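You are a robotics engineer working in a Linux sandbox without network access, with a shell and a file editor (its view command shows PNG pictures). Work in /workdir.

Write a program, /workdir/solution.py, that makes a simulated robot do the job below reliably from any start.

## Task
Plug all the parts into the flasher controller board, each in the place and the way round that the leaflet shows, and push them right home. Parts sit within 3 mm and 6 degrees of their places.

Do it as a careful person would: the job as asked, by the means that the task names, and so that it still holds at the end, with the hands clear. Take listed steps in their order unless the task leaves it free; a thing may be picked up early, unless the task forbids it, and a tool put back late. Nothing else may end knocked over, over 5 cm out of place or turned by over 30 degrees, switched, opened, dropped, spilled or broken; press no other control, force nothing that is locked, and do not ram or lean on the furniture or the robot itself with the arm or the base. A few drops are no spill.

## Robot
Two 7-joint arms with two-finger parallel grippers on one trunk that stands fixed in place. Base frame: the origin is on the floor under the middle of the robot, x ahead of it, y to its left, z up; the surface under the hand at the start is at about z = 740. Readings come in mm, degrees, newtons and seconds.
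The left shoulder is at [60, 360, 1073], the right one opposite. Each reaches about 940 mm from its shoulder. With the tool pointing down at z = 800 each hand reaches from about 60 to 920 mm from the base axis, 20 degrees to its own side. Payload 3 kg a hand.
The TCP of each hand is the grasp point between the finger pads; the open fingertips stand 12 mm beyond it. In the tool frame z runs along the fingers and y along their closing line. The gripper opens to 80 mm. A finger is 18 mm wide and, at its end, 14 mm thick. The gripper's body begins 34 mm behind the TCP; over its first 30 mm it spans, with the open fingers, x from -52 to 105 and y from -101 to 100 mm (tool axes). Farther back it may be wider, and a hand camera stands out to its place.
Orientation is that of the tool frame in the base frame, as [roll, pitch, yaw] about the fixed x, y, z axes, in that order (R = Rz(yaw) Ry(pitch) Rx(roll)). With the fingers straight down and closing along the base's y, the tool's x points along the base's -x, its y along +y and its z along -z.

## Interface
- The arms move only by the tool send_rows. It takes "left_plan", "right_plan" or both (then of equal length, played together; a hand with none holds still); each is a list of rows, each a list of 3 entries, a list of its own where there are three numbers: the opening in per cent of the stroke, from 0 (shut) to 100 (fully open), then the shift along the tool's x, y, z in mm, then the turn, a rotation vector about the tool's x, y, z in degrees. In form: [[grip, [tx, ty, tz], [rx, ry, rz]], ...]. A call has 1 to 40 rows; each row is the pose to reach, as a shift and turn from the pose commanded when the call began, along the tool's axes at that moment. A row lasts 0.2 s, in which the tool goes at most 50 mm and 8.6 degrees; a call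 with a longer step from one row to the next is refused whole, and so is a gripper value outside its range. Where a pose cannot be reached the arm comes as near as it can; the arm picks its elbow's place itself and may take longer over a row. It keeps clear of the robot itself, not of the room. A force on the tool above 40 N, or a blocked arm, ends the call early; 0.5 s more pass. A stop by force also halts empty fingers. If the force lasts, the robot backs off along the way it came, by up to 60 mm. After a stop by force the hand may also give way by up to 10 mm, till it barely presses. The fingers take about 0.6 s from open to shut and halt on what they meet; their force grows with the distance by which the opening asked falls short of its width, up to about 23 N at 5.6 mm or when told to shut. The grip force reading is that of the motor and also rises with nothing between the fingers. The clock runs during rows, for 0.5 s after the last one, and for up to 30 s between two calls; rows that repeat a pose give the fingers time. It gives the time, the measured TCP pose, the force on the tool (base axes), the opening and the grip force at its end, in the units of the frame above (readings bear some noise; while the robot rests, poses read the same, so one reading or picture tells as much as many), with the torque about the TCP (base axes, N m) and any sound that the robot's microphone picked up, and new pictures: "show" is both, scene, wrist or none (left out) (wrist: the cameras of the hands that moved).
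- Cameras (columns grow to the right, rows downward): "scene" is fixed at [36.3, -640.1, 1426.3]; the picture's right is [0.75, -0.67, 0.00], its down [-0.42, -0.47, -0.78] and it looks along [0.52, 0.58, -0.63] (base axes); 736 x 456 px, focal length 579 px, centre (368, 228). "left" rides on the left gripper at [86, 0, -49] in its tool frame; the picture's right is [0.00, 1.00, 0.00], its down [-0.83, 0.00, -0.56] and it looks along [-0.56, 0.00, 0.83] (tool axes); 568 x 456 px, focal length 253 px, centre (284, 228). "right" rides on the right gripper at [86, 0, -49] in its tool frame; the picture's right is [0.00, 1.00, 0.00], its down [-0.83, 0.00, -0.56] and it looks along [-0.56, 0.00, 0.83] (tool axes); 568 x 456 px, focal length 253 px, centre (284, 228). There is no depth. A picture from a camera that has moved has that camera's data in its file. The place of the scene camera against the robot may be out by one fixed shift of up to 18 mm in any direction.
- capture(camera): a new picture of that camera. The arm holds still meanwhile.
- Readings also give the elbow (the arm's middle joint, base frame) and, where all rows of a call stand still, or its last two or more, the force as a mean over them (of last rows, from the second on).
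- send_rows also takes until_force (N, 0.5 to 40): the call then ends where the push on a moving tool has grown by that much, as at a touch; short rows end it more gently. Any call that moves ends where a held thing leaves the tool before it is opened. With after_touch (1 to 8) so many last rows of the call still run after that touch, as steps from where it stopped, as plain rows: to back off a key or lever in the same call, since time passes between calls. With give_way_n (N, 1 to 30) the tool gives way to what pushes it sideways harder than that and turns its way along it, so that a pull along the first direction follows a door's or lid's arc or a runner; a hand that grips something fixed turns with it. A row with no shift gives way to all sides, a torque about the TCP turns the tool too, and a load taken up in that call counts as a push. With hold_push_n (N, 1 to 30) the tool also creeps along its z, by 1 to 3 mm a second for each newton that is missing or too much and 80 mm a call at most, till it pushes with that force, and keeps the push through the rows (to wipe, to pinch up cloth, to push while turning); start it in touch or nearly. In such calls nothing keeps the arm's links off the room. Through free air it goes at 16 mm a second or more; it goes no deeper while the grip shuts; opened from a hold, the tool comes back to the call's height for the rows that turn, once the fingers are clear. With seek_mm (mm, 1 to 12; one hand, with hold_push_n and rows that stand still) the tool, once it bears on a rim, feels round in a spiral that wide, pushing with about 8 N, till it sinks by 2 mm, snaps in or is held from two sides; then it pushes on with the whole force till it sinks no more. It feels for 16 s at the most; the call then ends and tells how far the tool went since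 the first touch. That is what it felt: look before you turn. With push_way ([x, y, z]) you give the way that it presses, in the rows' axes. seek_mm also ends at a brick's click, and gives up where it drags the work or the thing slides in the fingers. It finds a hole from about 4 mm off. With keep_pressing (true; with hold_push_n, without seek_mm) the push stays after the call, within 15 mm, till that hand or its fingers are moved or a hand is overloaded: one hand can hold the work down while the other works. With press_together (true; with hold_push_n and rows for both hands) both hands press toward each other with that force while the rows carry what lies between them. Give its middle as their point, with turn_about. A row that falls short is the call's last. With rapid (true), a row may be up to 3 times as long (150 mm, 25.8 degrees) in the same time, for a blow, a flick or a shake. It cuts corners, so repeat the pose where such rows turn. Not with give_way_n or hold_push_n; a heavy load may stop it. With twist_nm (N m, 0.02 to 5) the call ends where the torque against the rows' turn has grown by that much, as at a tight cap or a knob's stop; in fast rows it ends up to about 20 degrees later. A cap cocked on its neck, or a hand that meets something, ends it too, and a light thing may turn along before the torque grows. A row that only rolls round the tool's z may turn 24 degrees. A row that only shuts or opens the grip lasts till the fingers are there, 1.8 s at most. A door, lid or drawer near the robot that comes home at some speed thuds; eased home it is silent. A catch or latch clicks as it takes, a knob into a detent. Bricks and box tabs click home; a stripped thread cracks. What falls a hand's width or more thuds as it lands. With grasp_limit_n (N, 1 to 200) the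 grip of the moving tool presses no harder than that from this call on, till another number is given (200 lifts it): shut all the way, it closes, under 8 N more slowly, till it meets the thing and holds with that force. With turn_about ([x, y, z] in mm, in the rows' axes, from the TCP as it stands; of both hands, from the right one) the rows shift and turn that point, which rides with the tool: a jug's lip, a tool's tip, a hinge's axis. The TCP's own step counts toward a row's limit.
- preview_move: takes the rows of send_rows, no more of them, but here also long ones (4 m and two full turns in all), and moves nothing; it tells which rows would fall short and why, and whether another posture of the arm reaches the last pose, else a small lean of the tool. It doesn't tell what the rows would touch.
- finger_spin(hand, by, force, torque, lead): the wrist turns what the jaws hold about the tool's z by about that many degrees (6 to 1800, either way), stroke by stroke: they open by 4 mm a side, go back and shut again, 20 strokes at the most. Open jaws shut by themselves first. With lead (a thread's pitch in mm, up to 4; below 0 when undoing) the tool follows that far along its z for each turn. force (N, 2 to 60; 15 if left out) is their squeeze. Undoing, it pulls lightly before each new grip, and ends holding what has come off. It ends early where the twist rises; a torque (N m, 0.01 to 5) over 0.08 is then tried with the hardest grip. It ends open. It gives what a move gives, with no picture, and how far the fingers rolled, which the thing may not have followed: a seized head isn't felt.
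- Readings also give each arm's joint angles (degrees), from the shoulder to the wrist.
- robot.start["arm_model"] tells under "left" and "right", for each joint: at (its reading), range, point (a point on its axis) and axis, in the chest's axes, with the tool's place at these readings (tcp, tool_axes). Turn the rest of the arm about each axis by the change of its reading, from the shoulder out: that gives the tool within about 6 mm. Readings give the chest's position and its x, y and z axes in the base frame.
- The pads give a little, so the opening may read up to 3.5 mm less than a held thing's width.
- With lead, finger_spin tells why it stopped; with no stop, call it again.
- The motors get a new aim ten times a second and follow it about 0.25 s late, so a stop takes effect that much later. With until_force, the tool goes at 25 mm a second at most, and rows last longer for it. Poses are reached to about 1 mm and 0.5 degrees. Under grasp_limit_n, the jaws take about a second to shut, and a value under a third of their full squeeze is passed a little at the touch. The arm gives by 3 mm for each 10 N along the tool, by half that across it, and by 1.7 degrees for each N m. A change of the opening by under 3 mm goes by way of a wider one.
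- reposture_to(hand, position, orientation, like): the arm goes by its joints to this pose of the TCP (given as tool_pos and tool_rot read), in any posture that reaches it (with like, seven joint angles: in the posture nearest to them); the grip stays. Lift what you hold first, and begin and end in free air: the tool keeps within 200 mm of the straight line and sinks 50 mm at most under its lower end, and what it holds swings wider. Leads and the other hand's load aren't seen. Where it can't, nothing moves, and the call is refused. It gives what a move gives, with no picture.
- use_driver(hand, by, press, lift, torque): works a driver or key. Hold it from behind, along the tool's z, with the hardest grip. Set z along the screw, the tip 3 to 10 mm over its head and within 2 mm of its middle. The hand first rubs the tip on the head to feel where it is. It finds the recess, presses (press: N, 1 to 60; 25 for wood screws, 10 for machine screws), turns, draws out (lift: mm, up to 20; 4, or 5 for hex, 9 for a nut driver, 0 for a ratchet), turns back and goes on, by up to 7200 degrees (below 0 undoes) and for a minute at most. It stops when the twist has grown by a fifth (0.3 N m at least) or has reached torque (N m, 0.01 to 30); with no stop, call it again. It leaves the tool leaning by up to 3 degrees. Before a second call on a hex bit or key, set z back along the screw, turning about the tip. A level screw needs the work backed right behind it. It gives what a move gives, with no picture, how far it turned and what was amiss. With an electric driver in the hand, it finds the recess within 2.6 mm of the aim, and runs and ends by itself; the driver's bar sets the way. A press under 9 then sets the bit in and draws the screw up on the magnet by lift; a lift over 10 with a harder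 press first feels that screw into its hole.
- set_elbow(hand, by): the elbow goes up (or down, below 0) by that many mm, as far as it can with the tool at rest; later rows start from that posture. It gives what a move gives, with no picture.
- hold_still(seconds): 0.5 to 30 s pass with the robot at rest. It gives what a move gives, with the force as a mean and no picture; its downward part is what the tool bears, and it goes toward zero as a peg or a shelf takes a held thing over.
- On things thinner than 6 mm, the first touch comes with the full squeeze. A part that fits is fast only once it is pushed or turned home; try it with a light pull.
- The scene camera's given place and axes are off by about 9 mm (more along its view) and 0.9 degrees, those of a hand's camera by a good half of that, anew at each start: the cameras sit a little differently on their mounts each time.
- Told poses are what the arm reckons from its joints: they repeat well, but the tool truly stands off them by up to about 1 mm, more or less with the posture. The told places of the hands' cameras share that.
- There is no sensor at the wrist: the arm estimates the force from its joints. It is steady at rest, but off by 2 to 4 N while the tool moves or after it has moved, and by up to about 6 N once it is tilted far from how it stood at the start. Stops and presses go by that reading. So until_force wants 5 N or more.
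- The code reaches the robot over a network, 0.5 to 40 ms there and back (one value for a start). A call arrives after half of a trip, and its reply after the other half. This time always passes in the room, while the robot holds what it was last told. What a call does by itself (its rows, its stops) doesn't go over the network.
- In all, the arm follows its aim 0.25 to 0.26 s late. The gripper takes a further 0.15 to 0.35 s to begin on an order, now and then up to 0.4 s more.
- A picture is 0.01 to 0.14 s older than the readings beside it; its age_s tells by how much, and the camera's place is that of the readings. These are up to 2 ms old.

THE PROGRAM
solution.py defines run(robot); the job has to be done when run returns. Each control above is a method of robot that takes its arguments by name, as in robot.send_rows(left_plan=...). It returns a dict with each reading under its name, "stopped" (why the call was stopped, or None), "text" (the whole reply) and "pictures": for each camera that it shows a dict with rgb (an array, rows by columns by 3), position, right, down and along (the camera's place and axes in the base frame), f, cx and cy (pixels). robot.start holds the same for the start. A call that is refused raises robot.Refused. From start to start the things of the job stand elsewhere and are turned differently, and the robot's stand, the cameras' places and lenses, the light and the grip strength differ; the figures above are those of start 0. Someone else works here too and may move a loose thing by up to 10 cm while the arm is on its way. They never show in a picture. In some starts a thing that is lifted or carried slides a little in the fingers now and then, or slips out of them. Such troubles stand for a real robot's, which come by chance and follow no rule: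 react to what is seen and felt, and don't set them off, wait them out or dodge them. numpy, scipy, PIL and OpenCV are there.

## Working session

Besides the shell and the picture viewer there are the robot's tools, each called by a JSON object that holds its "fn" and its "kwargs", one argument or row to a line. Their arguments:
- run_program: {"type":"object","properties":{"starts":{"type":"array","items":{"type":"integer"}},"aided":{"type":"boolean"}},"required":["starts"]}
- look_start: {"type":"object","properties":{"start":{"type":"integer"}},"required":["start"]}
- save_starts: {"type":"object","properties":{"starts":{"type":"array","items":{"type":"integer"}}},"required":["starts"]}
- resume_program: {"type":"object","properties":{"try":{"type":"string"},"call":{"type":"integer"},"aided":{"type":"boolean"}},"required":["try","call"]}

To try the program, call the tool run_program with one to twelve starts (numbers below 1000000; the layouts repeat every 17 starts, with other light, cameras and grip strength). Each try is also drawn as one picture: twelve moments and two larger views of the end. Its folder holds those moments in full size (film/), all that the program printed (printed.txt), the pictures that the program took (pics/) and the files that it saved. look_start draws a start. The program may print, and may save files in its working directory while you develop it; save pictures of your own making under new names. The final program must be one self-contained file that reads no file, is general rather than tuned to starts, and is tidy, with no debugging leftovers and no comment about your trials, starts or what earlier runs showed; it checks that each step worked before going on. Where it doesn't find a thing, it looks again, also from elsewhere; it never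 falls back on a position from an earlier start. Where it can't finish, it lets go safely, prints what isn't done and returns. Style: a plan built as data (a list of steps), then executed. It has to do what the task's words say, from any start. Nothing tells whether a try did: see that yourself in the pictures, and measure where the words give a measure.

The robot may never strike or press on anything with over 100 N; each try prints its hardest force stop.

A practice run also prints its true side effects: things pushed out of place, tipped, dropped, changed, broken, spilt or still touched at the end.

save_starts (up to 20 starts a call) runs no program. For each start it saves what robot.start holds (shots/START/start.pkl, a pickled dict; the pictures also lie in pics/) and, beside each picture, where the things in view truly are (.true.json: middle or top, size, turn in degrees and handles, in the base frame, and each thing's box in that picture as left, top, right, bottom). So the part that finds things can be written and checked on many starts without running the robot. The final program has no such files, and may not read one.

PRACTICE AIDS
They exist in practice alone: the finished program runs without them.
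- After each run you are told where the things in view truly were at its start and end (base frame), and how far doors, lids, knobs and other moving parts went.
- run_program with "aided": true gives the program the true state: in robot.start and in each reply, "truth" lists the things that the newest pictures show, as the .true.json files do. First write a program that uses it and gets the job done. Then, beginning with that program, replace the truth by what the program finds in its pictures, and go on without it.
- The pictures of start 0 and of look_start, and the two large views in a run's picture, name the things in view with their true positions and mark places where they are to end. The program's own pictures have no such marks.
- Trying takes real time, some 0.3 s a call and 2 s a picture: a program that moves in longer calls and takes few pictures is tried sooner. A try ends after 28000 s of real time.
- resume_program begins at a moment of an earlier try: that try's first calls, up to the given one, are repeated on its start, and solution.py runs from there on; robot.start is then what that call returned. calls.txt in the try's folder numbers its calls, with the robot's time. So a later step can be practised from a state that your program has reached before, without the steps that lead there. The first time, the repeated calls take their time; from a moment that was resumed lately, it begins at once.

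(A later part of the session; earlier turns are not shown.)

{"fn": "run_program", "kwargs": {
  "starts": [5,6,7,8,9,10,11,12,13,14,15,16],
  "aided": true
}}

```text
start 5: the program ran to its end; ended at 655 s after 356 calls; force stops 0; side effects: none; picture: runs/013_start5/film.png
truly, at the start (base frame, mm): relay middle [464.0, 98.0, 758.0], turned 25.0 degrees; red fuse middle [405.0, 89.0, 742.0], turned 163.0 degrees; green terminal plug middle [745.0, 285.0, 751.0], turned -47.0 degrees; relay middle [675.0, 166.0, 758.0], turned 171.0 degrees; yellow fuse middle [581.0, -127.0, 742.0], turned 72.0 degrees; green terminal plug middle [728.0, 47.0, 751.0], turned -81.0 degrees; relay middle [422.0, 31.0, 758.0], turned -52.0 degrees; blue fuse middle [419.0, 276.0, 742.0], turned 124.0 degrees; green terminal plug middle [712.0, -56.0, 751.0], turned 31.0 degrees; orange terminal plug middle [682.0, -223.0, 751.0], turned 84.0 degrees; timer card middle [625.0, -215.0, 769.0], turned -90.0 degrees; buzzer middle [423.0, -85.0, 752.0], turned 89.0 degrees; black knob middle [636.0, -310.0, 749.0], turned 18.0 degrees; parts holder middle [583.0, 232.0, 748.0], turned -90.0 degrees; parts holder middle [583.0, -192.0, 748.0], turned -90.0 degrees; yellow lead middle [523.0, -463.0, 742.0]
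truly, at the end (base frame, mm): relay middle [585.0, 68.0, 786.0], turned -90.0 degrees; red fuse middle [543.0, 110.0, 779.0], turned 90.0 degrees; green terminal plug middle [627.0, 26.0, 779.0], turned -90.0 degrees; relay middle [585.0, 110.0, 786.0], turned -89.0 degrees; yellow fuse middle [543.0, 68.0, 779.0], turned 90.0 degrees; green terminal plug middle [627.0, 110.0, 780.0], turned -90.0 degrees; relay middle [585.0, 26.0, 786.0], turned -89.0 degrees; blue fuse middle [543.0, 26.0, 779.0], turned 90.0 degrees; orange terminal plug middle [627.0, -68.0, 779.0], turned -91.0 degrees; timer card middle [586.0, -42.0, 789.0], turned -89.0 degrees; buzzer middle [545.0, -20.0, 780.0], turned 91.0 degrees; black knob middle [545.0, -72.0, 783.0], turned 104.0 degrees; blue plug middle [401.0, -584.0, 746.0], turned 97.0 degrees; blue plug middle [445.0, -584.0, 746.0], turned 100.0 degrees; yellow plug middle [501.0, -584.0, 746.0], turned 103.0 degrees; blue lead middle [423.0, -462.0, 742.0]
[-0.3  0.6  1.   0.6  0.4 -0. ] merit 0.93 calls 1
[202]   look [ 0.2 -0.7  0.1] merit 0.87 lead 0.0 calls 1
[209]   look [ 0.8 -0.3  0.3] merit 0.91 lead 0.0 calls 1
[212]   blades 88 True calls 12 [89.0]
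[212] BUZZER [423. -86. 752.] up 1.0 r>(13,-0|15,0 w23+9)
[216]   look [-1.7  1.2  0.5] merit 1.08 lead 0.0 calls 1
[222]   held [ 0.1 -0.1 -0.1] [ 0.2 -0.3 -0.1] true [-1.5 -0.   0.6]
[225]   push True off [-0.7 -0.3 -0.1] snap seek
[228]   seat True [-0.2  0.3  0.7  0.2 -0.1  0. ] merit 1.07 calls 1
[228] FUSE 3 [419. 277. 742.] up 0.0 l>(33,42|0,-46 w19+9)
[233]   look [ 0.7 -0.4  0. ] merit 0.79 lead 0.0 calls 1
[240]   held [-0.1  0.   0.2] [-0.3 -1.4  0.2] true [ 0.7  0.2 -0.5]
[243]   push True off [ 0.4 -0.5 -2.4] snap 
[246]   seat True [ 0.2  0.   0.2 -0.2  0.2  0. ] merit 0.65 calls 1
[246] FUSE 2 [ 580. -127.  742.] up 0.0 r~(-268,-0|20,-0 w24+9)
[251]   look [0.3 0.  0. ] merit 0.79 lead 0.0 calls 1
yellow fuse for FUSE 2: the fingers shut to 18.5 mm
[256] FUSE 2 [ 581. -127.  742.] up 0.0 r~(83,-15|10,-15 w22+9)
[265]   look [ 0.4 -3.1 -0.4] merit 0.60 lead 0.0 calls 6
[272]   held [-0.7  0.2 -0.7] [ 0.1 -2.2 -0.2] true [ 0.8 -1.3 -0.4]
[278]   look [-0.5 -1.2  0.3] merit 0.89 lead 0.0 calls 1
[278] FUSE 2 [438. -83. 742.] up 0.0 l>(-81,48|0,-40 w19+9)
[283]   look [0.4 0.  0.2] merit 0.94 lead 0.0 calls 1
[290]   held [-0.3 -0.   0.2] [-0.2 -1.3  0.1] true [ 0.7  0.  -0.5]
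[293]   push True off [-0.  -0.9 -2. ] snap 
[297]   seat True [-0.1  0.3  0.3 -0.1 -0.2 -0.1] merit 0.74 calls 1
[297] FUSE 1 [404.  90. 742.] up 0.0 l~(-107,-0|0,-0 w19+9)
[301]   look [ 0.7 -1.4  0.1] merit 0.81 lead 0.0 calls 1
[308]   held [ 0.2 -0.4 -0.4] [0.  0.1 0.1] true
red fuse for FUSE 1: the left arm was held up: stopped in row 1 (left hand): the held thing left the tool; the commanded pose is now the measured one
[318]   looked 3 missing [] last ('red fuse', array([373., 179., 742.]), np.float64(0.87))
[318] FUSE 1 [373. 179. 742.] up 0.0 l~(7,-0|-0,1 w19+9)
[322]   look [ 1.   0.1 -0. ] merit 0.92 lead 0.0 calls 1
[329]   held [-0.3 -0.1 -0.4] [-0.3  0.1  0.1] true [0.9 0.2 0.3]
[335]   look [-0.7  0.6 -0.1] merit 0.91 lead 0.0 calls 1
[335] FUSE 1 [437. 175. 742.] up 0.0 r>(-180,45|0,-43 w19+9)
[340]   look [ 0.4 -0.7  0.2] merit 0.90 lead 0.0 calls 1
[348]   held [-1.3 -0.  -1.4] [-0.1 -3.6  0.1] true [-0.2  0.3  0.3]
[351]   push True off [ 0.1  0.3 -0.8] snap 
[354]   seat True [0.3 0.4 0.3 0.  0.1 0.1] merit 0.80 calls 1
All the parts are plugged in.

start 6: the program ran to its end; ended at 662 s after 350 calls; force stops 2, the hardest at 40 N; side effects: none; picture: runs/013_start6/film.png
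truly, at the start (base frame, mm): relay middle [383.0, 105.0, 758.0], turned -31.0 degrees; red fuse middle [637.0, 237.0, 742.0], turned -79.0 degrees; green terminal plug middle [375.0, 303.0, 751.0], turned -158.0 degrees; relay middle [669.0, 184.0, 758.0], turned 143.0 degrees; yellow fuse middle [535.0, -193.0, 742.0], turned 16.0 degrees; green terminal plug middle [551.0, 262.0, 751.0], turned 139.0 degrees; relay middle [667.0, 75.0, 758.0], turned -17.0 degrees; blue fuse middle [405.0, 57.0, 742.0], turned 85.0 degrees; green terminal plug middle [430.0, -24.0, 751.0], turned 95.0 degrees; orange terminal plug middle [664.0, -204.0, 751.0], turned -124.0 degrees; timer card middle [575.0, -115.0, 769.0], turned -90.0 degrees; buzzer middle [664.0, 22.0, 752.0], turned -10.0 degrees; black knob middle [340.0, 60.0, 749.0], turned 4.0 degrees; parts holder middle [533.0, 332.0, 748.0], turned -90.0 degrees; parts holder middle [533.0, -92.0, 748.0], turned -90.0 degrees; leaflet middle [819.0, 52.0, 873.0], turned -91.0 degrees
truly, at the end (base frame, mm): relay middle [535.0, 126.0, 786.0], turned -90.0 degrees; red fuse middle [493.0, 210.0, 779.0], turned 90.0 degrees; green terminal plug middle [577.0, 126.0, 779.0], turned -90.0 degrees; relay middle [535.0, 210.0, 786.0], turned -90.0 degrees; yellow fuse middle [493.0, 168.0, 779.0], turned 90.0 degrees; relay middle [535.0, 168.0, 786.0], turned -90.0 degrees; blue fuse middle [493.0, 126.0, 779.0], turned 90.0 degrees; buzzer middle [495.0, 80.0, 780.0], turned -92.0 degrees; black knob middle [495.0, 28.0, 783.0], turned -2.0 degrees; blue plug middle [395.0, -484.0, 746.0], turned 100.0 degrees; blue plug middle [351.0, -484.0, 746.0], turned 97.0 degrees; yellow plug middle [451.0, -484.0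, 746.0], turned 103.0 degrees; yellow plug middle [495.0, -484.0, 746.0], turned 93.0 degrees; blue lead middle [373.0, -362.0, 742.0]; yellow lead middle [473.0, -363.0, 742.0]; parts holder middle [533.0, 332.0, 748.0], turned -90.0 degrees
0.91 calls 1
[201]   look [-2.2 -0.2  0.4] merit 0.98 lead 0.0 calls 1
[208]   look [1.1 0.  0.4] merit 0.88 lead 0.0 calls 1
[211]   blades 172 True calls 12 [-10.0]
[211] BUZZER [663.  21. 753.] up 1.0 l>(22,-0|-60,-0 w23+9)
[216]   look [-0.4  0.3  0.2] merit 1.01 lead 0.0 calls 1
[222]   held [-0.2  0.   0.4] [-0.3 -0.1  0.1] true [-1.3  0.2  0.9]
[225]   push True off [-0.2  0.3  0.5] snap 
[228]   seat True [-0.   0.3  0.6  0.2 -0.2  0. ] merit 0.82 calls 1
[228] FUSE 3 [404.  57. 742.] up 0.0 l~(-4,-0|-270,-0 w19+9)
[232]   look [-0.   0.3  0.1] merit 0.83 lead 0.0 calls 1
blue fuse for FUSE 3: the left arm was held up: stopped in row 2 (left hand): the held thing left the tool; the commanded pose is now the measured one
[245]   looked 3 missing [] last ('blue fuse', array([397.,  56., 742.]), np.float64(0.86))
[245] FUSE 3 [397.  56. 742.] up 0.0 l~(-182,-0|-90,-0 w19+9)
[249]   look [0.2 0.  0.1] merit 0.88 lead 0.0 calls 1
[255]   held [-0.7  0.1 -0.6] [0.1 0.2 0.1] true [-0.  -0.   0.9]
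[261]   look [-0.2  0.1 -0.2] merit 0.83 lead 0.0 calls 1
[261] FUSE 3 [677. 318. 742.] up 0.0 l>(-90,-30|-180,58 w19+9)
[265]   look [0.  0.3 0. ] merit 0.75 lead 0.0 calls 1
[271]   held [-3.8  0.3  1.6] [-0.1 -5.1  0.2] true [ 3.5 -0.2 -1.1]
[274]   push True off [ 0.1 -0.7 -4.8] snap 
[277]   seat True [-0.1  1.  -0.1 -0.6 -0.   0.3] merit 0.47 calls 1
[277] FUSE 2 [ 535. -193.  742.] up 0.0 r~(-74,-0|-45,-0 w19+9)
[282]   look [ 1.6 -0.3  0.3] merit 0.85 lead 0.0 calls 1
[288]   held [ 0.7 -0.2  0. ] [ 0.1  1.9 -0.1] true [-0.2 -0.1  0.5]
[294]   look [0.6 0.1 0.4] merit 0.89 lead 0.0 calls 1
[294] FUSE 2 [391. -50. 743.] up 0.1 r>(-45,42|-0,-45 w19+9)
[298]   look [-0.4 -0.   0.1] merit 0.97 lead 0.0 calls 1
[304]   held [ 0.8 -0.3  0.3] [ 0.3 -0.  -0.3] true [-0.5  0.2  1.3]
[307]   push True off [ 0.3  0.5 -0.7] snap 
[310]   seat True [ 0.1  1.   0.4 -1.3  0.3  1.1] merit 0.84 calls 1
[310] FUSE 1 [637. 237. 742.] up 0.0 l~(-170,-0|-90,0 w19+9)
[318]   look [-0.2 -0.1 -0.2] merit 0.71 lead 0.0 calls 4
[324]   held [-0.5  0.2 -0.5] [ 0.1  0.7 -0. ] true [ 1.6  0.2 -0.1]
[330]   look [ 0.3  0.8 -0.2] merit 0.88 lead 0.0 calls 1
[330] FUSE 1 [391. 286. 742.] up 0.0 r>(89,-30|-180,59 w19+9)
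[335]   look [-1.2  0.7  0.6] merit 0.91 lead 0.0 calls 1
[342]   held [-0.6 -2.6 -0.8] [-0.4  0.9  0.3] true [0.2 3.1 1.9]
[345]   push True off [-0.8  2.9 -1.3] snap seek
[348]   seat True [ 0.   0.7  0.  -0.4  0.   0.4] merit 0.66 calls 1
All the parts are plugged in.

start 7: the program ran to its end; ended at 750 s after 387 calls; force stops 0; side effects: none; picture: runs/013_start7/film.png
truly, at the start (base frame, mm): relay middle [599.0, -86.0, 758.0], turned -101.0 degrees; red fuse middle [563.0, 77.0, 742.0], turned -90.0 degrees; green terminal plug middle [625.0, 162.0, 748.0], turned -31.0 degrees; relay middle [843.0, 149.0, 758.0], turned -32.0 degrees; yellow fuse middle [595.0, -17.0, 742.0], turned 134.0 degrees; green terminal plug middle [782.0, 60.0, 751.0], turned 144.0 degrees; relay middle [592.0, -243.0, 758.0], turned -96.0 degrees; blue fuse middle [631.0, -186.0, 742.0], turned 145.0 degrees; green terminal plug middle [873.0, -323.0, 751.0], turned -8.0 degrees; orange terminal plug middle [705.0, -404.0, 751.0], turned -117.0 degrees; timer card middle [793.0, -333.0, 769.0], turned -92.0 degrees; buzzer middle [646.0, -244.0, 752.0], turned 61.0 degrees; black knob middle [820.0, -421.0, 749.0], turned -175.0 degrees; parts holder middle [733.0, 132.0, 748.0], turned -90.0 degrees; parts holder middle [752.0, -308.0, 748.0], turned -92.0 degrees; blue lead middle [573.0, -562.0, 742.0]
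truly, at the end (base frame, mm): relay middle [735.0, 10.0, 786.0], turned -89.0 degrees; red fuse middle [693.0, 10.0, 779.0], turned 90.0 degrees; green terminal plug middle [777.0, -74.0, 779.0], turned -91.0 degrees; relay middle [735.0, -32.0, 786.0], turned -91.0 degrees; yellow fuse middle [693.0, -32.0, 779.0], turned 90.0 degrees; green terminal plug middle [777.0, 10.0, 779.0], turned -90.0 degrees; relay middle [735.0, -74.0, 786.0], turned -90.0 degrees; blue fuse middle [693.0, -74.0, 779.0], turned 90.0 degrees; green terminal plug middle [777.0, -32.0, 779.0], turned -90.0 degrees; orange terminal plug middle [777.0, -168.0, 779.0], turned -90.0 degrees; timer card middle [736.0, -142.0, 789.0], turned -90.0 degrees; buzzer middle [695.0, -120.0, 780.0], turned 93.0 degrees; black knob middle [695.0, -172.0, 783.0], turned -86.0 degrees; blue lead middle [573.0, -562.0, 742.0]; blue plug middle [551.0, -684.0, 746.0], turned 97.0 degrees; blue plug middle [595.0, -684.0, 746.0], turned 100.0 degrees
0 w18+9)
[241]   look [1.5 1.3 0.4] merit 0.81 lead 0.0 calls 1
[247]   held [-0.3  0.  -0.9] [0.  0.5 0.1] true [-0.8  0.3  1.7]
[250]   push True off [-1.9  0.5  0.3] snap seek
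[253]   seat True [-0.   0.9  1.   0.3  0.4 -0. ] merit 0.87 calls 1
[255]   look [-0.9 -0.1  0.2] merit 1.05 lead 0.0 calls 1
[260]   look [ 0.7 -1.6 -0.1] merit 0.88 lead 0.0 calls 1
[263]   blades 56 True calls 10 [61.0]
[263] BUZZER [ 645. -246.  752.] up 1.0 r>(11,-0|45,0 w23+9)
[267]   look [-0.8  1.9  0.2] merit 1.08 lead 0.0 calls 1
[273]   held [-0.4  0.1 -0.6] [-0.1 -1.1 -0. ] true [-1.1 -0.2  1.1]
[276]   push True off [-0.5 -0.1  0.4] snap seek
[279]   seat True [-0.   0.4  0.6  0.   0.2 -0. ] merit 1.05 calls 1
[279] FUSE 3 [ 630. -187.  742.] up 0.0 r~(-5,-0|30,-0 w25+9)
[283]   look [0.  1.1 0.2] merit 0.87 lead 0.0 calls 1
blue fuse for FUSE 3: the fingers shut to 18.5 mm
[288] FUSE 3 [ 630. -186.  743.] up 0.0 r~(15,-0|50,0 w25+9)
blue fuse for FUSE 3: it isn't where it was
[299]   looked 3 missing [] last ('blue fuse', array([ 642., -187.,  742.]), np.float64(0.85))
[299] FUSE 3 [ 642. -187.  742.] up 0.0 r~(-2,-0|10,0 w22+9)
[303]   look [-0.3 -0.2  0.3] merit 0.92 lead 0.0 calls 1
[309]   held [-0.1  0.4 -0.7] [ 0.2  0.2 -0.2] true [-1.3 -0.7  1.3]
[315]   look [ 1.  -0.5  0.2] merit 0.91 lead 0.0 calls 1
[315] FUSE 3 [ 567. -114.  742.] up 0.0 r>(-259,45|-0,-43 w19+9)
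[319]   look [ 0.4 -0.9  0.1] merit 0.93 lead 0.0 calls 1
[325]   held [-0.6 -0.1 -1.4] [ 0.2 -1.8 -0. ] true [-0.   0.5  0.1]
[328]   push True off [-0.6  0.1 -0.6] snap 
[332]   seat True [ 0.2  1.   0.5 -0.9 -0.4  0.2] merit 0.67 calls 1
[332] FUSE 2 [595. -17. 742.] up 0.0 r~(44,-0|-0,-0 w19+9)
[336]   look [-0.4 -1.   0.3] merit 0.83 lead 0.0 calls 1
[343]   held [-0.2  0.  -0.7] [ 0.1  2.9 -0.1] true [-0.5 -0.2  1.2]
[349]   look [ 0.1 -0.3  0.3] merit 0.87 lead 0.0 calls 1
[349] FUSE 2 [567. -35. 742.] up 0.0 r>(-0,42|-0,-45 w19+9)
[353]   look [0.4 0.3 0.3] merit 0.96 lead 0.0 calls 1
[359]   held [0.2 0.1 0.1] [-0.2 -0.3  0.3] true [-0.3  0.6  0.3]
[362]   push True off [-0.1 -0.1 -0.5] snap 
[366]   seat True [ 0.2  1.7  0.4  1.6 -1.1  1. ] merit 0.74 calls 1
[366] FUSE 1 [563.  77. 742.] up 0.0 l>(-180,45|-0,-43 w19+9)
[371]   look [-0.8  0.9  0.1] merit 0.96 lead 0.0 calls 1
[378]   held [ 0.7 -0.1  0.4] [ 0.2 -0.2 -0.1] true [ 0.2 -0.   0.5]
[381]   push True off [-0.2 -0.2 -0.7] snap 
[385]   seat True [-0.3  0.2  0.1  0.  -0.3  0. ] merit 0.84 calls 1
All the parts are plugged in.

start 8: the program ran to its end; ended at 654 s after 342 calls; force stops 0; side effects: none; picture: runs/013_start8/film.png
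truly, at the start (base frame, mm): relay middle [650.0, 250.0, 758.0], turned 135.0 degrees; red fuse middle [420.0, 247.0, 742.0], turned -31.0 degrees; green terminal plug middle [332.0, 335.0, 751.0], turned -109.0 degrees; relay middle [529.0, 395.0, 758.0], turned -42.0 degrees; yellow fuse middle [399.0, -108.0, 742.0], turned 130.0 degrees; green terminal plug middle [534.0, 259.0, 751.0], turned 179.0 degrees; relay middle [368.0, 201.0, 758.0], turned 8.0 degrees; blue fuse middle [655.0, 192.0, 742.0], turned -154.0 degrees; green terminal plug middle [674.0, -61.0, 751.0], turned -101.0 degrees; orange terminal plug middle [571.0, -160.0, 760.0], turned 98.0 degrees; timer card middle [612.0, -154.0, 769.0], turned -82.0 degrees; buzzer middle [421.0, 165.0, 752.0], turned 118.0 degrees; black knob middle [337.0, -16.0, 749.0], turned 175.0 degrees; parts holder middle [568.0, -137.0, 748.0], turned -82.0 degrees; parts holder middle [533.0, 332.0, 748.0], turned -90.0 degrees; yellow lead middle [473.0, -363.0, 742.0]
truly, at the end (base frame, mm): red fuse middle [493.0, 210.0, 780.0], turned 90.0 degrees; blue plug middle [395.0, -484.0, 746.0], turned 100.0 degrees; blue plug middle [351.0, -484.0, 746.0], turned 97.0 degrees; yellow plug middle [451.0, -484.0, 746.0], turned 103.0 degrees; yellow plug middle [495.0, -484.0, 746.0], turned 93.0 degrees; blue lead middle [373.0, -362.0, 742.0]; yellow lead middle [473.0, -363.0, 742.0]; parts holder middle [533.0, 332.0, 748.0], turned -90.0 degrees
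.2 -0.6] snap 
[186]   seat True [-0.4  0.4  0.1  0.5  0.8 -0.3] merit 0.82 calls 1
[186] RATE [337. -16. 749.] up 1.0 l>(-17,-0|-15,-0 w18+9)
[190]   look [ 0.7 -0.3  0.5] merit 1.04 lead 0.0 calls 1
[196]   held [ 0.5 -0.3 -0.5] [-0.9  1.  -0. ] true [ 0.4 -0.6  0.6]
[199]   push True off [-0.1 -0.4  0.4] snappop 
[202]   seat True [-1.   0.3  1.2  0.   0.5 -0. ] merit 0.95 calls 1
[204]   look [-0.5  1.  -0. ] merit 0.83 lead 0.0 calls 1
[212]   look [-1.1 -1.4  1.3] merit 0.93 lead 0.0 calls 1
[215]   blades 118 True calls 13 [118.0]
[215] BUZZER [419. 165. 754.] up 1.0 l>(-17,-0|-45,0 w23+9)
[220]   look [ 0.8  0.3 -0. ] merit 1.06 lead 0.0 calls 1
[226]   held [ 0.2 -0.1  0.3] [-0.1 -0.2 -0.1] true [-0.8 -0.1  1.1]
[229]   push True off [-0.8  0.   0.5] snap seek
[232]   seat True [ 0.8  0.7  1.3 -0.3 -0.3  0. ] merit 0.98 calls 1
[232] FUSE 3 [656. 192. 743.] up 0.0 l~(16,-0|-190,0 w22+9)
[236]   look [-0.4  0.5  0.2] merit 0.88 lead 0.0 calls 1
[244]   held [ 0.1 -0.2 -0.1] [-0.7  0.4  0.5] true [ 1.3 -0.3  0.4]
[250]   look [ 0.9 -0.2  0.2] merit 0.86 lead 0.0 calls 1
[250] FUSE 3 [375. 142. 743.] up 0.0 r>(81,-30|-180,58 w19+9)
[255]   look [0.4 2.7 0.2] merit 0.72 lead 0.0 calls 1
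[261]   held [-0.1  1.4  0. ] [-0.  -1.6 -0.1] true [ 1.8 -1.5 -0.9]
[264]   push True off [-0.2 -0.9 -1.7] snap 
[269]   seat True [ 0.1  1.1 -0.2 -0.6  0.  -0. ] merit 0.53 calls 3
[269] FUSE 2 [ 399. -108.  742.] up 0.0 r~(40,-0|90,-0 w19+9)
[273]   look [0.7 0.9 0.4] merit 0.79 lead 0.0 calls 1
[280]   held [ 0.7 -0.  -0.4] [-0.1  1.6  0. ] true [0.6 0.3 0.9]
[286]   look [0.2 1.5 0.4] merit 0.78 lead 0.0 calls 1
[286] FUSE 2 [ 422. -160.  743.] up 0.1 r>(-269,45|-0,-42 w19+9)
[290]   look [-0.1 -0.1  0.3] merit 0.89 lead 0.0 calls 1
[296]   held [0.8 0.2 0.7] [-0.   0.1 -0. ] true [-0.4 -1.1  1.4]
[299]   push True off [0.1 0.6 0.1] snap 
[302]   seat True [ 0.3  0.2  0.3  0.1 -0.2 -0.1] merit 0.74 calls 1
[302] FUSE 1 [420. 247. 742.] up 0.0 l~(60,15|-0,15 w19+9)
[307]   look [-0.  0.  0.] merit 0.92 lead 0.0 calls 1
[314]   held [-0.1 -0.1 -0.4] [-0.1 -0.6  0. ] true [ 0.7 -0.3  0.1]
[320]   look [0.6 0.3 0. ] merit 0.93 lead 0.0 calls 1
[320] FUSE 1 [391. 287. 742.] up 0.0 r>(-0,-30|-180,58 w19+9)
[325]   look [0.8 0.5 0.3] merit 0.89 lead 0.0 calls 1
[332]   held [-0.2  1.3 -0.1] [-0.2 -1.5  0.1] true [ 1.2 -1.1 -0.4]
[335]   push True off [-0.4 -0.9 -1. ] snap 
[340]   seat True [ 0.2  0.7 -0.  -0.4  0.1  0.3] merit 0.64 calls 3
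All the parts are plugged in.

start 9: the program ran to its end; ended at 591 s after 291 calls; force stops 0; side effects: none; picture: runs/013_start9/film.png
truly, at the start (base frame, mm): relay middle [485.0, 197.0, 758.0], turned -66.0 degrees; red fuse middle [439.0, 166.0, 742.0], turned 13.0 degrees; green terminal plug middle [570.0, 374.0, 751.0], turned 85.0 degrees; relay middle [524.0, 111.0, 758.0], turned 176.0 degrees; yellow fuse middle [499.0, -79.0, 742.0], turned -53.0 degrees; green terminal plug middle [717.0, 228.0, 748.0], turned -84.0 degrees; relay middle [452.0, -13.0, 758.0], turned -66.0 degrees; blue fuse middle [437.0, 226.0, 742.0], turned -36.0 degrees; green terminal plug middle [755.0, -133.0, 751.0], turned 86.0 degrees; orange terminal plug middle [709.0, -235.0, 751.0], turned -127.0 degrees; timer card middle [675.0, -165.0, 769.0], turned -90.0 degrees; buzzer middle [814.0, -19.0, 752.0], turned 104.0 degrees; black knob middle [753.0, 154.0, 749.0], turned -125.0 degrees; parts holder middle [633.0, -142.0, 748.0], turned -90.0 degrees; parts holder middle [683.0, 319.0, 748.0], turned -91.0 degrees; yellow lead middle [573.0, -413.0, 742.0]
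truly, at the end (base frame, mm): relay middle [635.0, 118.0, 786.0], turned -90.0 degrees; red fuse middle [593.0, 160.0, 779.0], turned 90.0 degrees; green terminal plug middle [677.0, 76.0, 779.0], turned -90.0 degrees; relay middle [635.0, 160.0, 786.0], turned -90.0 degrees; yellow fuse middle [593.0, 118.0, 779.0], turned 90.0 degrees; green terminal plug middle [677.0, 160.0, 779.0], turned -91.0 degrees; relay middle [635.0, 76.0, 786.0], turned -90.0 degrees; blue fuse middle [593.0, 76.0, 779.0], turned 90.0 degrees; green terminal plug middle [677.0, 118.0, 780.0], turned -90.0 degrees; orange terminal plug middle [677.0, -18.0, 780.0], turned -91.0 degrees; timer card middle [635.0, 8.0, 789.0], turned -90.0 degrees; buzzer middle [595.0, 30.0, 780.0], turned 89.0 degrees; black knob middle [595.0, -22.0, 783.0], turned -123.0 degrees; blue plug middle [451.0, -534.0, 746.0], turned 97.0 degrees; blue plug middle [495.0, -534.0, 746.0], turned 100.0 degrees; yellow plug middle [551.0, -534.0, 746.0], turned 103.0 degrees
-0.5 -0.4] true [0.9 0.2 0.3]
[148]   push True off [ 0.5 -0.9 -0.3] snap 
[151]   seat True [-1.3 -0.3  1.2  1.6  3.   0.7] merit 0.74 calls 1
[151] RELAY 2 [485. 198. 759.] up 1.0 l>(-67,-0|-90,-1 w16+9)
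[155]   look [ 0.  -1.2 -0.7] merit 0.98 lead 3.9 calls 1
[161]   held [-0.2  0.  -0.7] [-0.2 -0.1  0.1] true [ 1.2  0.4 -0. ]
[164]   push True off [-0.1 -1.4 -0.2] snap seek
[167]   seat True [ 0.1  0.3 -0.3 -0.1 -0.1 -0.1] merit 0.70 calls 1
[167] RELAY 3 [453. -12. 759.] up 1.0 l>(-65,-0|-90,-1 w16+9)
[171]   look [-0.3 -1.3 -0.9] merit 0.96 lead 3.9 calls 1
[177]   held [-0.3  0.1 -0.5] [-0.1  0.6 -0. ] true [ 1.6 -0.1 -0. ]
[180]   push True off [-0.1 -1.3 -0.3] snap 
[183]   seat True [ 1.   0.3 -1.2  0.  -1.4  0.4] merit 0.78 calls 1
[183] RATE [754. 154. 749.] up 1.0 l>(29,-0|30,0 w18+9)
[187]   look [-0.6 -0.7  0.3] merit 1.00 lead 0.0 calls 1
[193]   held [ 0.3  0.3 -0.4] [0.7 0.8 0. ] true [0.  0.1 0.2]
[196]   push True off [-0.4 -0.6  0.9] snap 
[199]   seat True [-0.1 -0.   0.3  0.2  0.1  0. ] merit 0.86 calls 1
[203]   look [-1.7 -1.   0.9] merit 1.01 lead 0.0 calls 1
[210]   look [-0.5  1.4  0.3] merit 0.88 lead 0.0 calls 1
[217]   look [ 0.9 -2.2 -0.1] merit 0.86 lead 0.0 calls 1
[220]   blades 106 True calls 21 [104.0]
[220] BUZZER [814. -20. 753.] up 1.0 l>(-29,-15|-45,-15 w23+9)
[225]   look [-0.9  1.6  0.5] merit 0.93 lead 0.0 calls 1
[231]   held [-0.1  0.1  0.1] [-0.1 -2.2 -0. ] true [-1.2  0.2  2.1]
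[234]   push True off [-1.4  0.6  1.1] snap seek
[237]   seat True [ 0.1  0.1  0.6 -0.1  0.2 -0. ] merit 0.76 calls 1
[237] FUSE 3 [437. 227. 742.] up 0.0 l>(-126,45|0,-43 w19+9)
[241]   look [ 0.1 -0.8 -0. ] merit 0.90 lead 0.0 calls 1
[248]   held [-0.7  0.2  0.2] [-0.3 -1.3  0.2] true [1.3 0.4 0.4]
[251]   push True off [ 0.4 -0.7 -1.8] snap 
[255]   seat True [-0.4  0.1  0.3 -0.1  0.1  0.1] merit 0.60 calls 1
[255] FUSE 2 [499. -79. 742.] up 0.0 l>(-143,48|0,-40 w19+9)
[259]   look [-0.3 -0.   0.3] merit 0.86 lead 0.0 calls 1
[266]   held [-0.1  0.1 -0.6] [-0.1 -1.  -0.1] true [-0.3  0.8  1. ]
[269]   push True off [-0.3 -0.5 -0.9] snap 
[272]   seat True [-0.1  0.2  0.   0.1 -0.2 -0. ] merit 0.72 calls 1
[272] FUSE 1 [439. 167. 742.] up 0.0 r>(-78,45|0,-43 w19+9)
[277]   look [-0.9  0.2 -0.1] merit 0.95 lead 0.0 calls 1
[283]   held [-0.9 -0.  -0.8] [ 0.3 -2.5 -0. ] true [ 0.8 -0.1  0.2]
[286]   push True off [-0.5  0.1 -0.2] snap 
[289]   seat True [ 0.2  0.4  0.3  0.1 -0.  -0. ] merit 0.76 calls 1
All the parts are plugged in.

start 10: the program ran to its end; ended at 819 s after 432 calls; force stops 0; side effects: none; picture: runs/013_start10/film.png
truly, at the start (base frame, mm): relay middle [520.0, -60.0, 758.0], turned 178.0 degrees; red fuse middle [773.0, -131.0, 742.0], turned 87.0 degrees; green terminal plug middle [447.0, 43.0, 751.0], turned -136.0 degrees; relay middle [545.0, 258.0, 758.0], turned 21.0 degrees; yellow fuse middle [398.0, -292.0, 742.0], turned 13.0 degrees; green terminal plug middle [679.0, 116.0, 747.0], turned -33.0 degrees; relay middle [472.0, -18.0, 758.0], turned 171.0 degrees; blue fuse middle [526.0, 121.0, 742.0], turned -67.0 degrees; green terminal plug middle [597.0, -174.0, 751.0], turned -77.0 degrees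; orange terminal plug middle [674.0, -287.0, 760.0], turned 83.0 degrees; timer card middle [716.0, -293.0, 769.0], turned -97.0 degrees; buzzer middle [439.0, -203.0, 752.0], turned 22.0 degrees; black knob middle [530.0, -182.0, 749.0], turned 12.0 degrees; parts holder middle [633.0, 182.0, 748.0], turned -90.0 degrees; parts holder middle [677.0, -265.0, 748.0], turned -97.0 degrees; leaflet middle [945.0, -49.0, 873.0], turned -85.0 degrees
truly, at the end (base frame, mm): relay middle [635.0, 60.0, 786.0], turned -89.0 degrees; red fuse middle [593.0, 60.0, 779.0], turned 90.0 degrees; green terminal plug middle [677.0, -24.0, 779.0], turned -90.0 degrees; relay middle [635.0, -24.0, 786.0], turned -90.0 degrees; yellow fuse middle [593.0, 18.0, 779.0], turned 90.0 degrees; green terminal plug middle [677.0, 59.0, 780.0], turned -89.0 degrees; relay middle [635.0, 18.0, 786.0], turned -90.0 degrees; blue fuse middle [593.0, -24.0, 779.0], turned -90.0 degrees; green terminal plug middle [677.0, 18.0, 779.0], turned -90.0 degrees; orange terminal plug middle [677.0, -118.0, 779.0], turned -90.0 degrees; timer card middle [635.0, -92.0, 789.0], turned -91.0 degrees; buzzer middle [595.0, -70.0, 780.0], turned -90.0 degrees; black knob middle [595.0, -122.0, 783.0], turned 11.0 degrees; blue plug middle [451.0, -634.0, 746.0], turned 97.0 degrees; blue lead middle [473.0, -513.0, 742.0]; blue plug middle [495.0, -634.0, 746.0], turned 100.0 degrees
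 [ 0.8  0.1 -1.2  0.3  0.6  0.1] merit 0.82 calls 1
[229] RATE [ 530. -183.  749.] up 1.0 r>(18,-0|15,-0 w18+9)
[234]   look [-0.3  0.4  0.2] merit 1.03 lead 0.0 calls 1
[240]   held [-0.1 -0.1 -0.4] [-0.4  1.1  0.1] true [-0.2 -0.4  0.6]
[243]   push True off [-0.9 -0.2  0.3] snap 
[246]   seat True [-0.6 -0.3  1.4  0.  -0.   0. ] merit 0.93 calls 1
[249]   look [ 1.7 -0.9  0.2] merit 0.65 lead 0.0 calls 1
[254]   look [-0.  -1.2  0.3] merit 0.74 lead 0.0 calls 1
[257]   blades 22 True calls 11 [22.0]
[257] BUZZER [ 441. -206.  753.] up 1.0 r>(-188,-30|60,-30 w23+9)
[261]   look [0.8 0.2 0.2] merit 0.80 lead 0.0 calls 1
[267]   held [-0.5  0.1  0.4] [0.2 1.1 0.3] true [-1.3  0.3  1.5]
[270]   push True off [-1.2 -2.5  0. ] snap seek
[275]   seat True [ 0.5 -0.   0.8  0.6  3.7 -0. ] merit 0.85 calls 3
[275] FUSE 3 [526. 121. 742.] up 0.0 l~(22,-0|-135,-0 w19+9)
[280]   look [ 0.1 -0.4  0.4] merit 0.82 lead 0.0 calls 1
[287]   held [-0.1  0.  -0.5] [ 0.3  0.1 -0.3] true [0.3 0.  0.6]
[293]   look [-0.7  0.8  0.1] merit 0.69 lead 0.0 calls 1
[293] FUSE 3 [485.  30. 742.] up 0.0 l>(-135,45|0,-43 w19+9)
[297]   look [ 0.2 -0.5  0.2] merit 0.92 lead 0.0 calls 1
[304]   held [ 0.4 -0.2  0.3] [ 0.5 -0.9 -0.3] true [0.6 0.  0.3]
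[307]   push True off [ 0.1 -0.2 -0.5] snap 
[311]   seat True [ 0.4  0.3  0.4 -0.   0.1 -0. ] merit 0.68 calls 1
[311] FUSE 2 NONE
[311] FUSE 1 [ 774. -131.  742.] up 0.0 r~(-3,-0|-0,-0 w19+9)
[316]   look [-0.3 -0.1  0.1] merit 0.89 lead 0.0 calls 1
[322]   held [-0.1  0.2  0.3] [-0.3 -0.1  0.4] true [0.3 0.4 0.1]
[328]   look [ 0.1 -0.   0.2] merit 0.90 lead 0.0 calls 1
[328] FUSE 1 [471. -82. 742.] up 0.0 r>(-1,42|0,-46 w19+9)
[332]   look [0.2 0.1 0.1] merit 0.95 lead 0.0 calls 1
[339]   held [0.1 0.1 0.6] [-0.4 -2.2  0.2] true [0.4 0.2 0.1]
[342]   push True off [-0.1  0.3 -0. ] snap 
[345]   seat True [ 0.2  0.4  0.1  0.1 -0.   0. ] merit 0.82 calls 1
[380]   looked 14 missing [] last ('yellow fuse', array([ 398., -293.,  742.]), np.float64(0.66))
[380] stock 1 0.66 []
[380] FUSE 2 NONE
[413]   looked 14 missing [] last ('yellow fuse', array([ 398., -293.,  742.]), np.float64(0.69))
[413] stock 1 0.69 []
[413] FUSE 2 [ 398. -293.  742.] up 0.0 r>(-77,45|0,-43 w19+9)
[417]   look [ 1.7 -0.8  0.3] merit 0.92 lead 0.0 calls 1
[424]   held [ 0.9 -0.3  1.1] [ 0.7 -0.6 -0.7] true [ 0.3 -0.   0.3]
[427]   push True off [-0.4  0.3 -0.1] snap 
[430]   seat True [ 0.1  0.3  0.1  0.  -0.   0. ] merit 0.78 calls 1
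All the parts are plugged in.

start 11: the program ran to its end; ended at 762 s after 394 calls; force stops 0; side effects: none; picture: runs/013_start11/film.png
truly, at the start (base frame, mm): relay middle [521.0, 189.0, 758.0], turned 119.0 degrees; red fuse middle [839.0, 310.0, 742.0], turned 163.0 degrees; green terminal plug middle [777.0, 253.0, 747.0], turned -99.0 degrees; relay middle [540.0, 0.0, 758.0], turned 11.0 degrees; yellow fuse middle [805.0, -32.0, 742.0], turned -144.0 degrees; green terminal plug middle [832.0, 200.0, 751.0], turned -13.0 degrees; relay middle [775.0, -151.0, 758.0], turned 36.0 degrees; blue fuse middle [577.0, 167.0, 742.0], turned 79.0 degrees; green terminal plug middle [750.0, -280.0, 751.0], turned -89.0 degrees; orange terminal plug middle [705.0, -277.0, 751.0], turned 65.0 degrees; timer card middle [709.0, -204.0, 769.0], turned -95.0 degrees; buzzer middle [518.0, -126.0, 752.0], turned -86.0 degrees; black knob middle [789.0, -210.0, 749.0], turned 71.0 degrees; parts holder middle [669.0, -177.0, 748.0], turned -95.0 degrees; parts holder middle [683.0, 232.0, 748.0], turned -90.0 degrees; blue lead middle [523.0, -463.0, 742.0]
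truly, at the end (base frame, mm): relay middle [685.0, 68.0, 786.0], turned -90.0 degrees; red fuse middle [643.0, 110.0, 779.0], turned 90.0 degrees; green terminal plug middle [727.0, 68.0, 779.0], turned -90.0 degrees; relay middle [685.0, 110.0, 786.0], turned -90.0 degrees; yellow fuse middle [643.0, 68.0, 779.0], turned 90.0 degrees; green terminal plug middle [727.0, 110.0, 779.0], turned -90.0 degrees; relay middle [685.0, 26.0, 786.0], turned -90.0 degrees; blue fuse middle [643.0, 26.0, 779.0], turned 90.0 degrees; green terminal plug middle [727.0, 26.0, 779.0], turned -90.0 degrees; orange terminal plug middle [727.0, -68.0, 779.0], turned -90.0 degrees; timer card middle [685.0, -42.0, 789.0], turned -89.0 degrees; buzzer middle [645.0, -20.0, 780.0], turned -91.0 degrees; black knob middle [645.0, -72.0, 783.0], turned 69.0 degrees; blue plug middle [501.0, -584.0, 746.0], turned 97.0 degrees; blue plug middle [545.0, -584.0, 746.0], turned 100.0 degrees; blue lead middle [523.0, -463.0, 742.0]
 BUZZER [ 517. -126.  754.] up 1.0 r>(19,-0|15,-0 w23+9)
[248]   look [0.5 0.5 0.1] merit 1.11 lead 0.0 calls 1
[254]   held [ 0.2 -0.1  0.1] [-0.  -0.1 -0. ] true [-1.4 -0.8  1. ]
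[257]   push True off [-0.5  0.3  0. ] snap seek
[260]   seat True [-0.2  0.2  0.7  0.4 -0.   0. ] merit 1.06 calls 1
[260] FUSE 3 [576. 168. 743.] up 0.0 l~(-11,-0|-135,-0 w19+9)
[265]   look [ 0.7 -0.4  0.3] merit 0.84 lead 0.0 calls 1
[271]   held [ 0.4 -0.2 -0. ] [ 0.2 -0.6  0. ] true [0.7 0.3 0.7]
[277]   look [0.8 0.4 0.1] merit 0.81 lead 0.0 calls 1
[277] FUSE 3 [535.  78. 743.] up 0.0 l>(-133,45|0,-43 w19+9)
[281]   look [-0.1 -0.3  0.2] merit 0.99 lead 0.0 calls 1
[287]   held [-0.2 -0.2 -0.4] [ 0.2 -0.9 -0.3] true [0.2 0.4 0.9]
[290]   push True off [ 0.8 -0.7 -2.7] snap 
[296]   seat True [-0.   0.6  0.4  1.   0.2 -0.1] merit 0.74 calls 3
[296] FUSE 2 [806. -32. 743.] up 0.0 r~(-193,15|40,15 w25+9)
[301]   look [-2.1 -0.8 -0. ] merit 0.90 lead 0.0 calls 1
yellow fuse for FUSE 2: the fingers shut to 20.9 mm
[306] FUSE 2 [804. -33. 742.] up 0.0 r~(-173,15|-30,15 w25+9)
[310]   look [ 1.1 -2.2  0.1] merit 0.91 lead 0.0 calls 1
yellow fuse for FUSE 2: the fingers shut to 0.0 mm
[315] FUSE 2 [805. -35. 743.] up 0.0 r~(67,-15|75,-15 w25+9)
yellow fuse for FUSE 2: it isn't where it was
[322]   looked 1 missing [] last ('yellow fuse', array([780., -48., 743.]), np.float64(0.92))
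[322] FUSE 2 [780. -48. 743.] up 0.0 r~(-173,-0|45,-0 w19+9)
[326]   look [-0.8 -1.  -0. ] merit 0.91 lead 0.0 calls 1
[332]   held [-0.  -0.1 -0.2] [-0.3  0.2 -0.3] true [ 0.2 -0.4  0.3]
[338]   look [-0.7 -0.3  0.3] merit 0.90 lead 0.0 calls 1
[338] FUSE 2 [517. -50. 743.] up 0.0 l>(-135,45|0,-44 w19+9)
[343]   look [ 0.2 -0.9  0.2] merit 0.96 lead 0.0 calls 1
[349]   held [ 0.5 -0.   0.2] [-0.2 -0.7  0.2] true [-0.8  0.2  1.2]
[352]   push True off [ 0.7 -1.  -2.7] snap 
[356]   seat True [-0.3  0.1  0.2  0.   0.1  0. ] merit 0.76 calls 1
[356] FUSE 1 [838. 311. 743.] up 0.0 l~(-106,-0|0,0 w19+9)
[360]   look [ 0.8 -0.8 -0. ] merit 0.98 lead 0.0 calls 1
[366]   held [-0.4 -0.1 -0.5] [-0.1 -0.5 -0.2] true [-0.1  0.4  1.2]
[372]   look [1.1 0.5 0.2] merit 0.98 lead 0.0 calls 1
[372] FUSE 1 [535. 175. 743.] up 0.0 l>(0,-30|-180,58 w19+9)
[376]   look [-1.   0.1  0.1] merit 0.92 lead 0.0 calls 1
[383]   held [-3.2  0.2  1.7] [-0.  -3.1  0.1] true [ 3. -1. -1.]
[386]   push True off [ 0.2 -0.6 -4.3] snap 
[392]   seat True [ 0.1  0.7  0.1 -0.4  0.   0. ] merit 0.76 calls 3
All the parts are plugged in.

start 12: the program ran to its end; ended at 667 s after 363 calls; force stops 2, the hardest at 40 N; side effects: none; picture: runs/013_start12/film.png
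truly, at the start (base frame, mm): relay middle [459.0, 47.0, 758.0], turned 19.0 degrees; red fuse middle [472.0, 316.0, 742.0], turned 102.0 degrees; green terminal plug middle [620.0, 360.0, 751.0], turned 2.0 degrees; relay middle [707.0, 145.0, 758.0], turned -46.0 degrees; yellow fuse middle [433.0, -117.0, 742.0], turned 144.0 degrees; green terminal plug middle [715.0, 257.0, 751.0], turned -137.0 degrees; relay middle [705.0, -204.0, 758.0], turned -180.0 degrees; blue fuse middle [719.0, 33.0, 742.0], turned -76.0 degrees; green terminal plug middle [563.0, -69.0, 751.0], turned -162.0 degrees; orange terminal plug middle [583.0, -165.0, 760.0], turned 90.0 degrees; timer card middle [625.0, -165.0, 769.0], turned -90.0 degrees; buzzer middle [692.0, -116.0, 752.0], turned -84.0 degrees; black knob middle [582.0, -236.0, 749.0], turned 128.0 degrees; yellow lead middle [523.0, -413.0, 742.0]; parts holder middle [583.0, 282.0, 748.0], turned -90.0 degrees; blue lead middle [423.0, -413.0, 742.0]
truly, at the end (base frame, mm): relay middle [585.0, 118.0, 786.0], turned -90.0 degrees; red fuse middle [543.0, 160.0, 779.0], turned 90.0 degrees; green terminal plug middle [627.0, 76.0, 779.0], turned -90.0 degrees; relay middle [585.0, 160.0, 786.0], turned -90.0 degrees; yellow fuse middle [543.0, 118.0, 779.0], turned 90.0 degrees; green terminal plug middle [627.0, 160.0, 779.0], turned -90.0 degrees; relay middle [585.0, 76.0, 786.0], turned -91.0 degrees; blue fuse middle [543.0, 76.0, 779.0], turned 90.0 degrees; green terminal plug middle [627.0, 118.0, 779.0], turned -90.0 degrees; orange terminal plug middle [627.0, -18.0, 780.0], turned -91.0 degrees; timer card middle [586.0, 8.0, 789.0], turned -90.0 degrees; buzzer middle [545.0, 30.0, 780.0],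 turned -88.0 degrees; black knob middle [545.0, -22.0, 783.0], turned 128.0 degrees; blue plug middle [401.0, -534.0, 746.0], turned 97.0 degrees; blue plug middle [445.0, -534.0, 746.0], turned 100.0 degrees; yellow plug middle [501.0, -534.0, 746.0], turned 103.0 degrees
.0 r>(2,-0|-0,0 w23+9)
[211]   look [-1.6 -0.4  0.1] merit 1.03 lead 0.0 calls 1
[217]   held [0.5 0.  0.3] [-0.   0.1 -0. ] true [-1.4 -0.4  1.2]
[220]   push True off [-1.6  0.1  0.7] snap seek
[223]   seat True [-0.1  0.4  0.4  0.   0.   0. ] merit 0.99 calls 1
[223] FUSE 3 [720.  34. 742.] up 0.0 l~(14,-0|0,0 w19+9)
[228]   look [-0.  -0.6  0.1] merit 0.93 lead 0.0 calls 1
blue fuse for FUSE 3: it slipped out of the fingers
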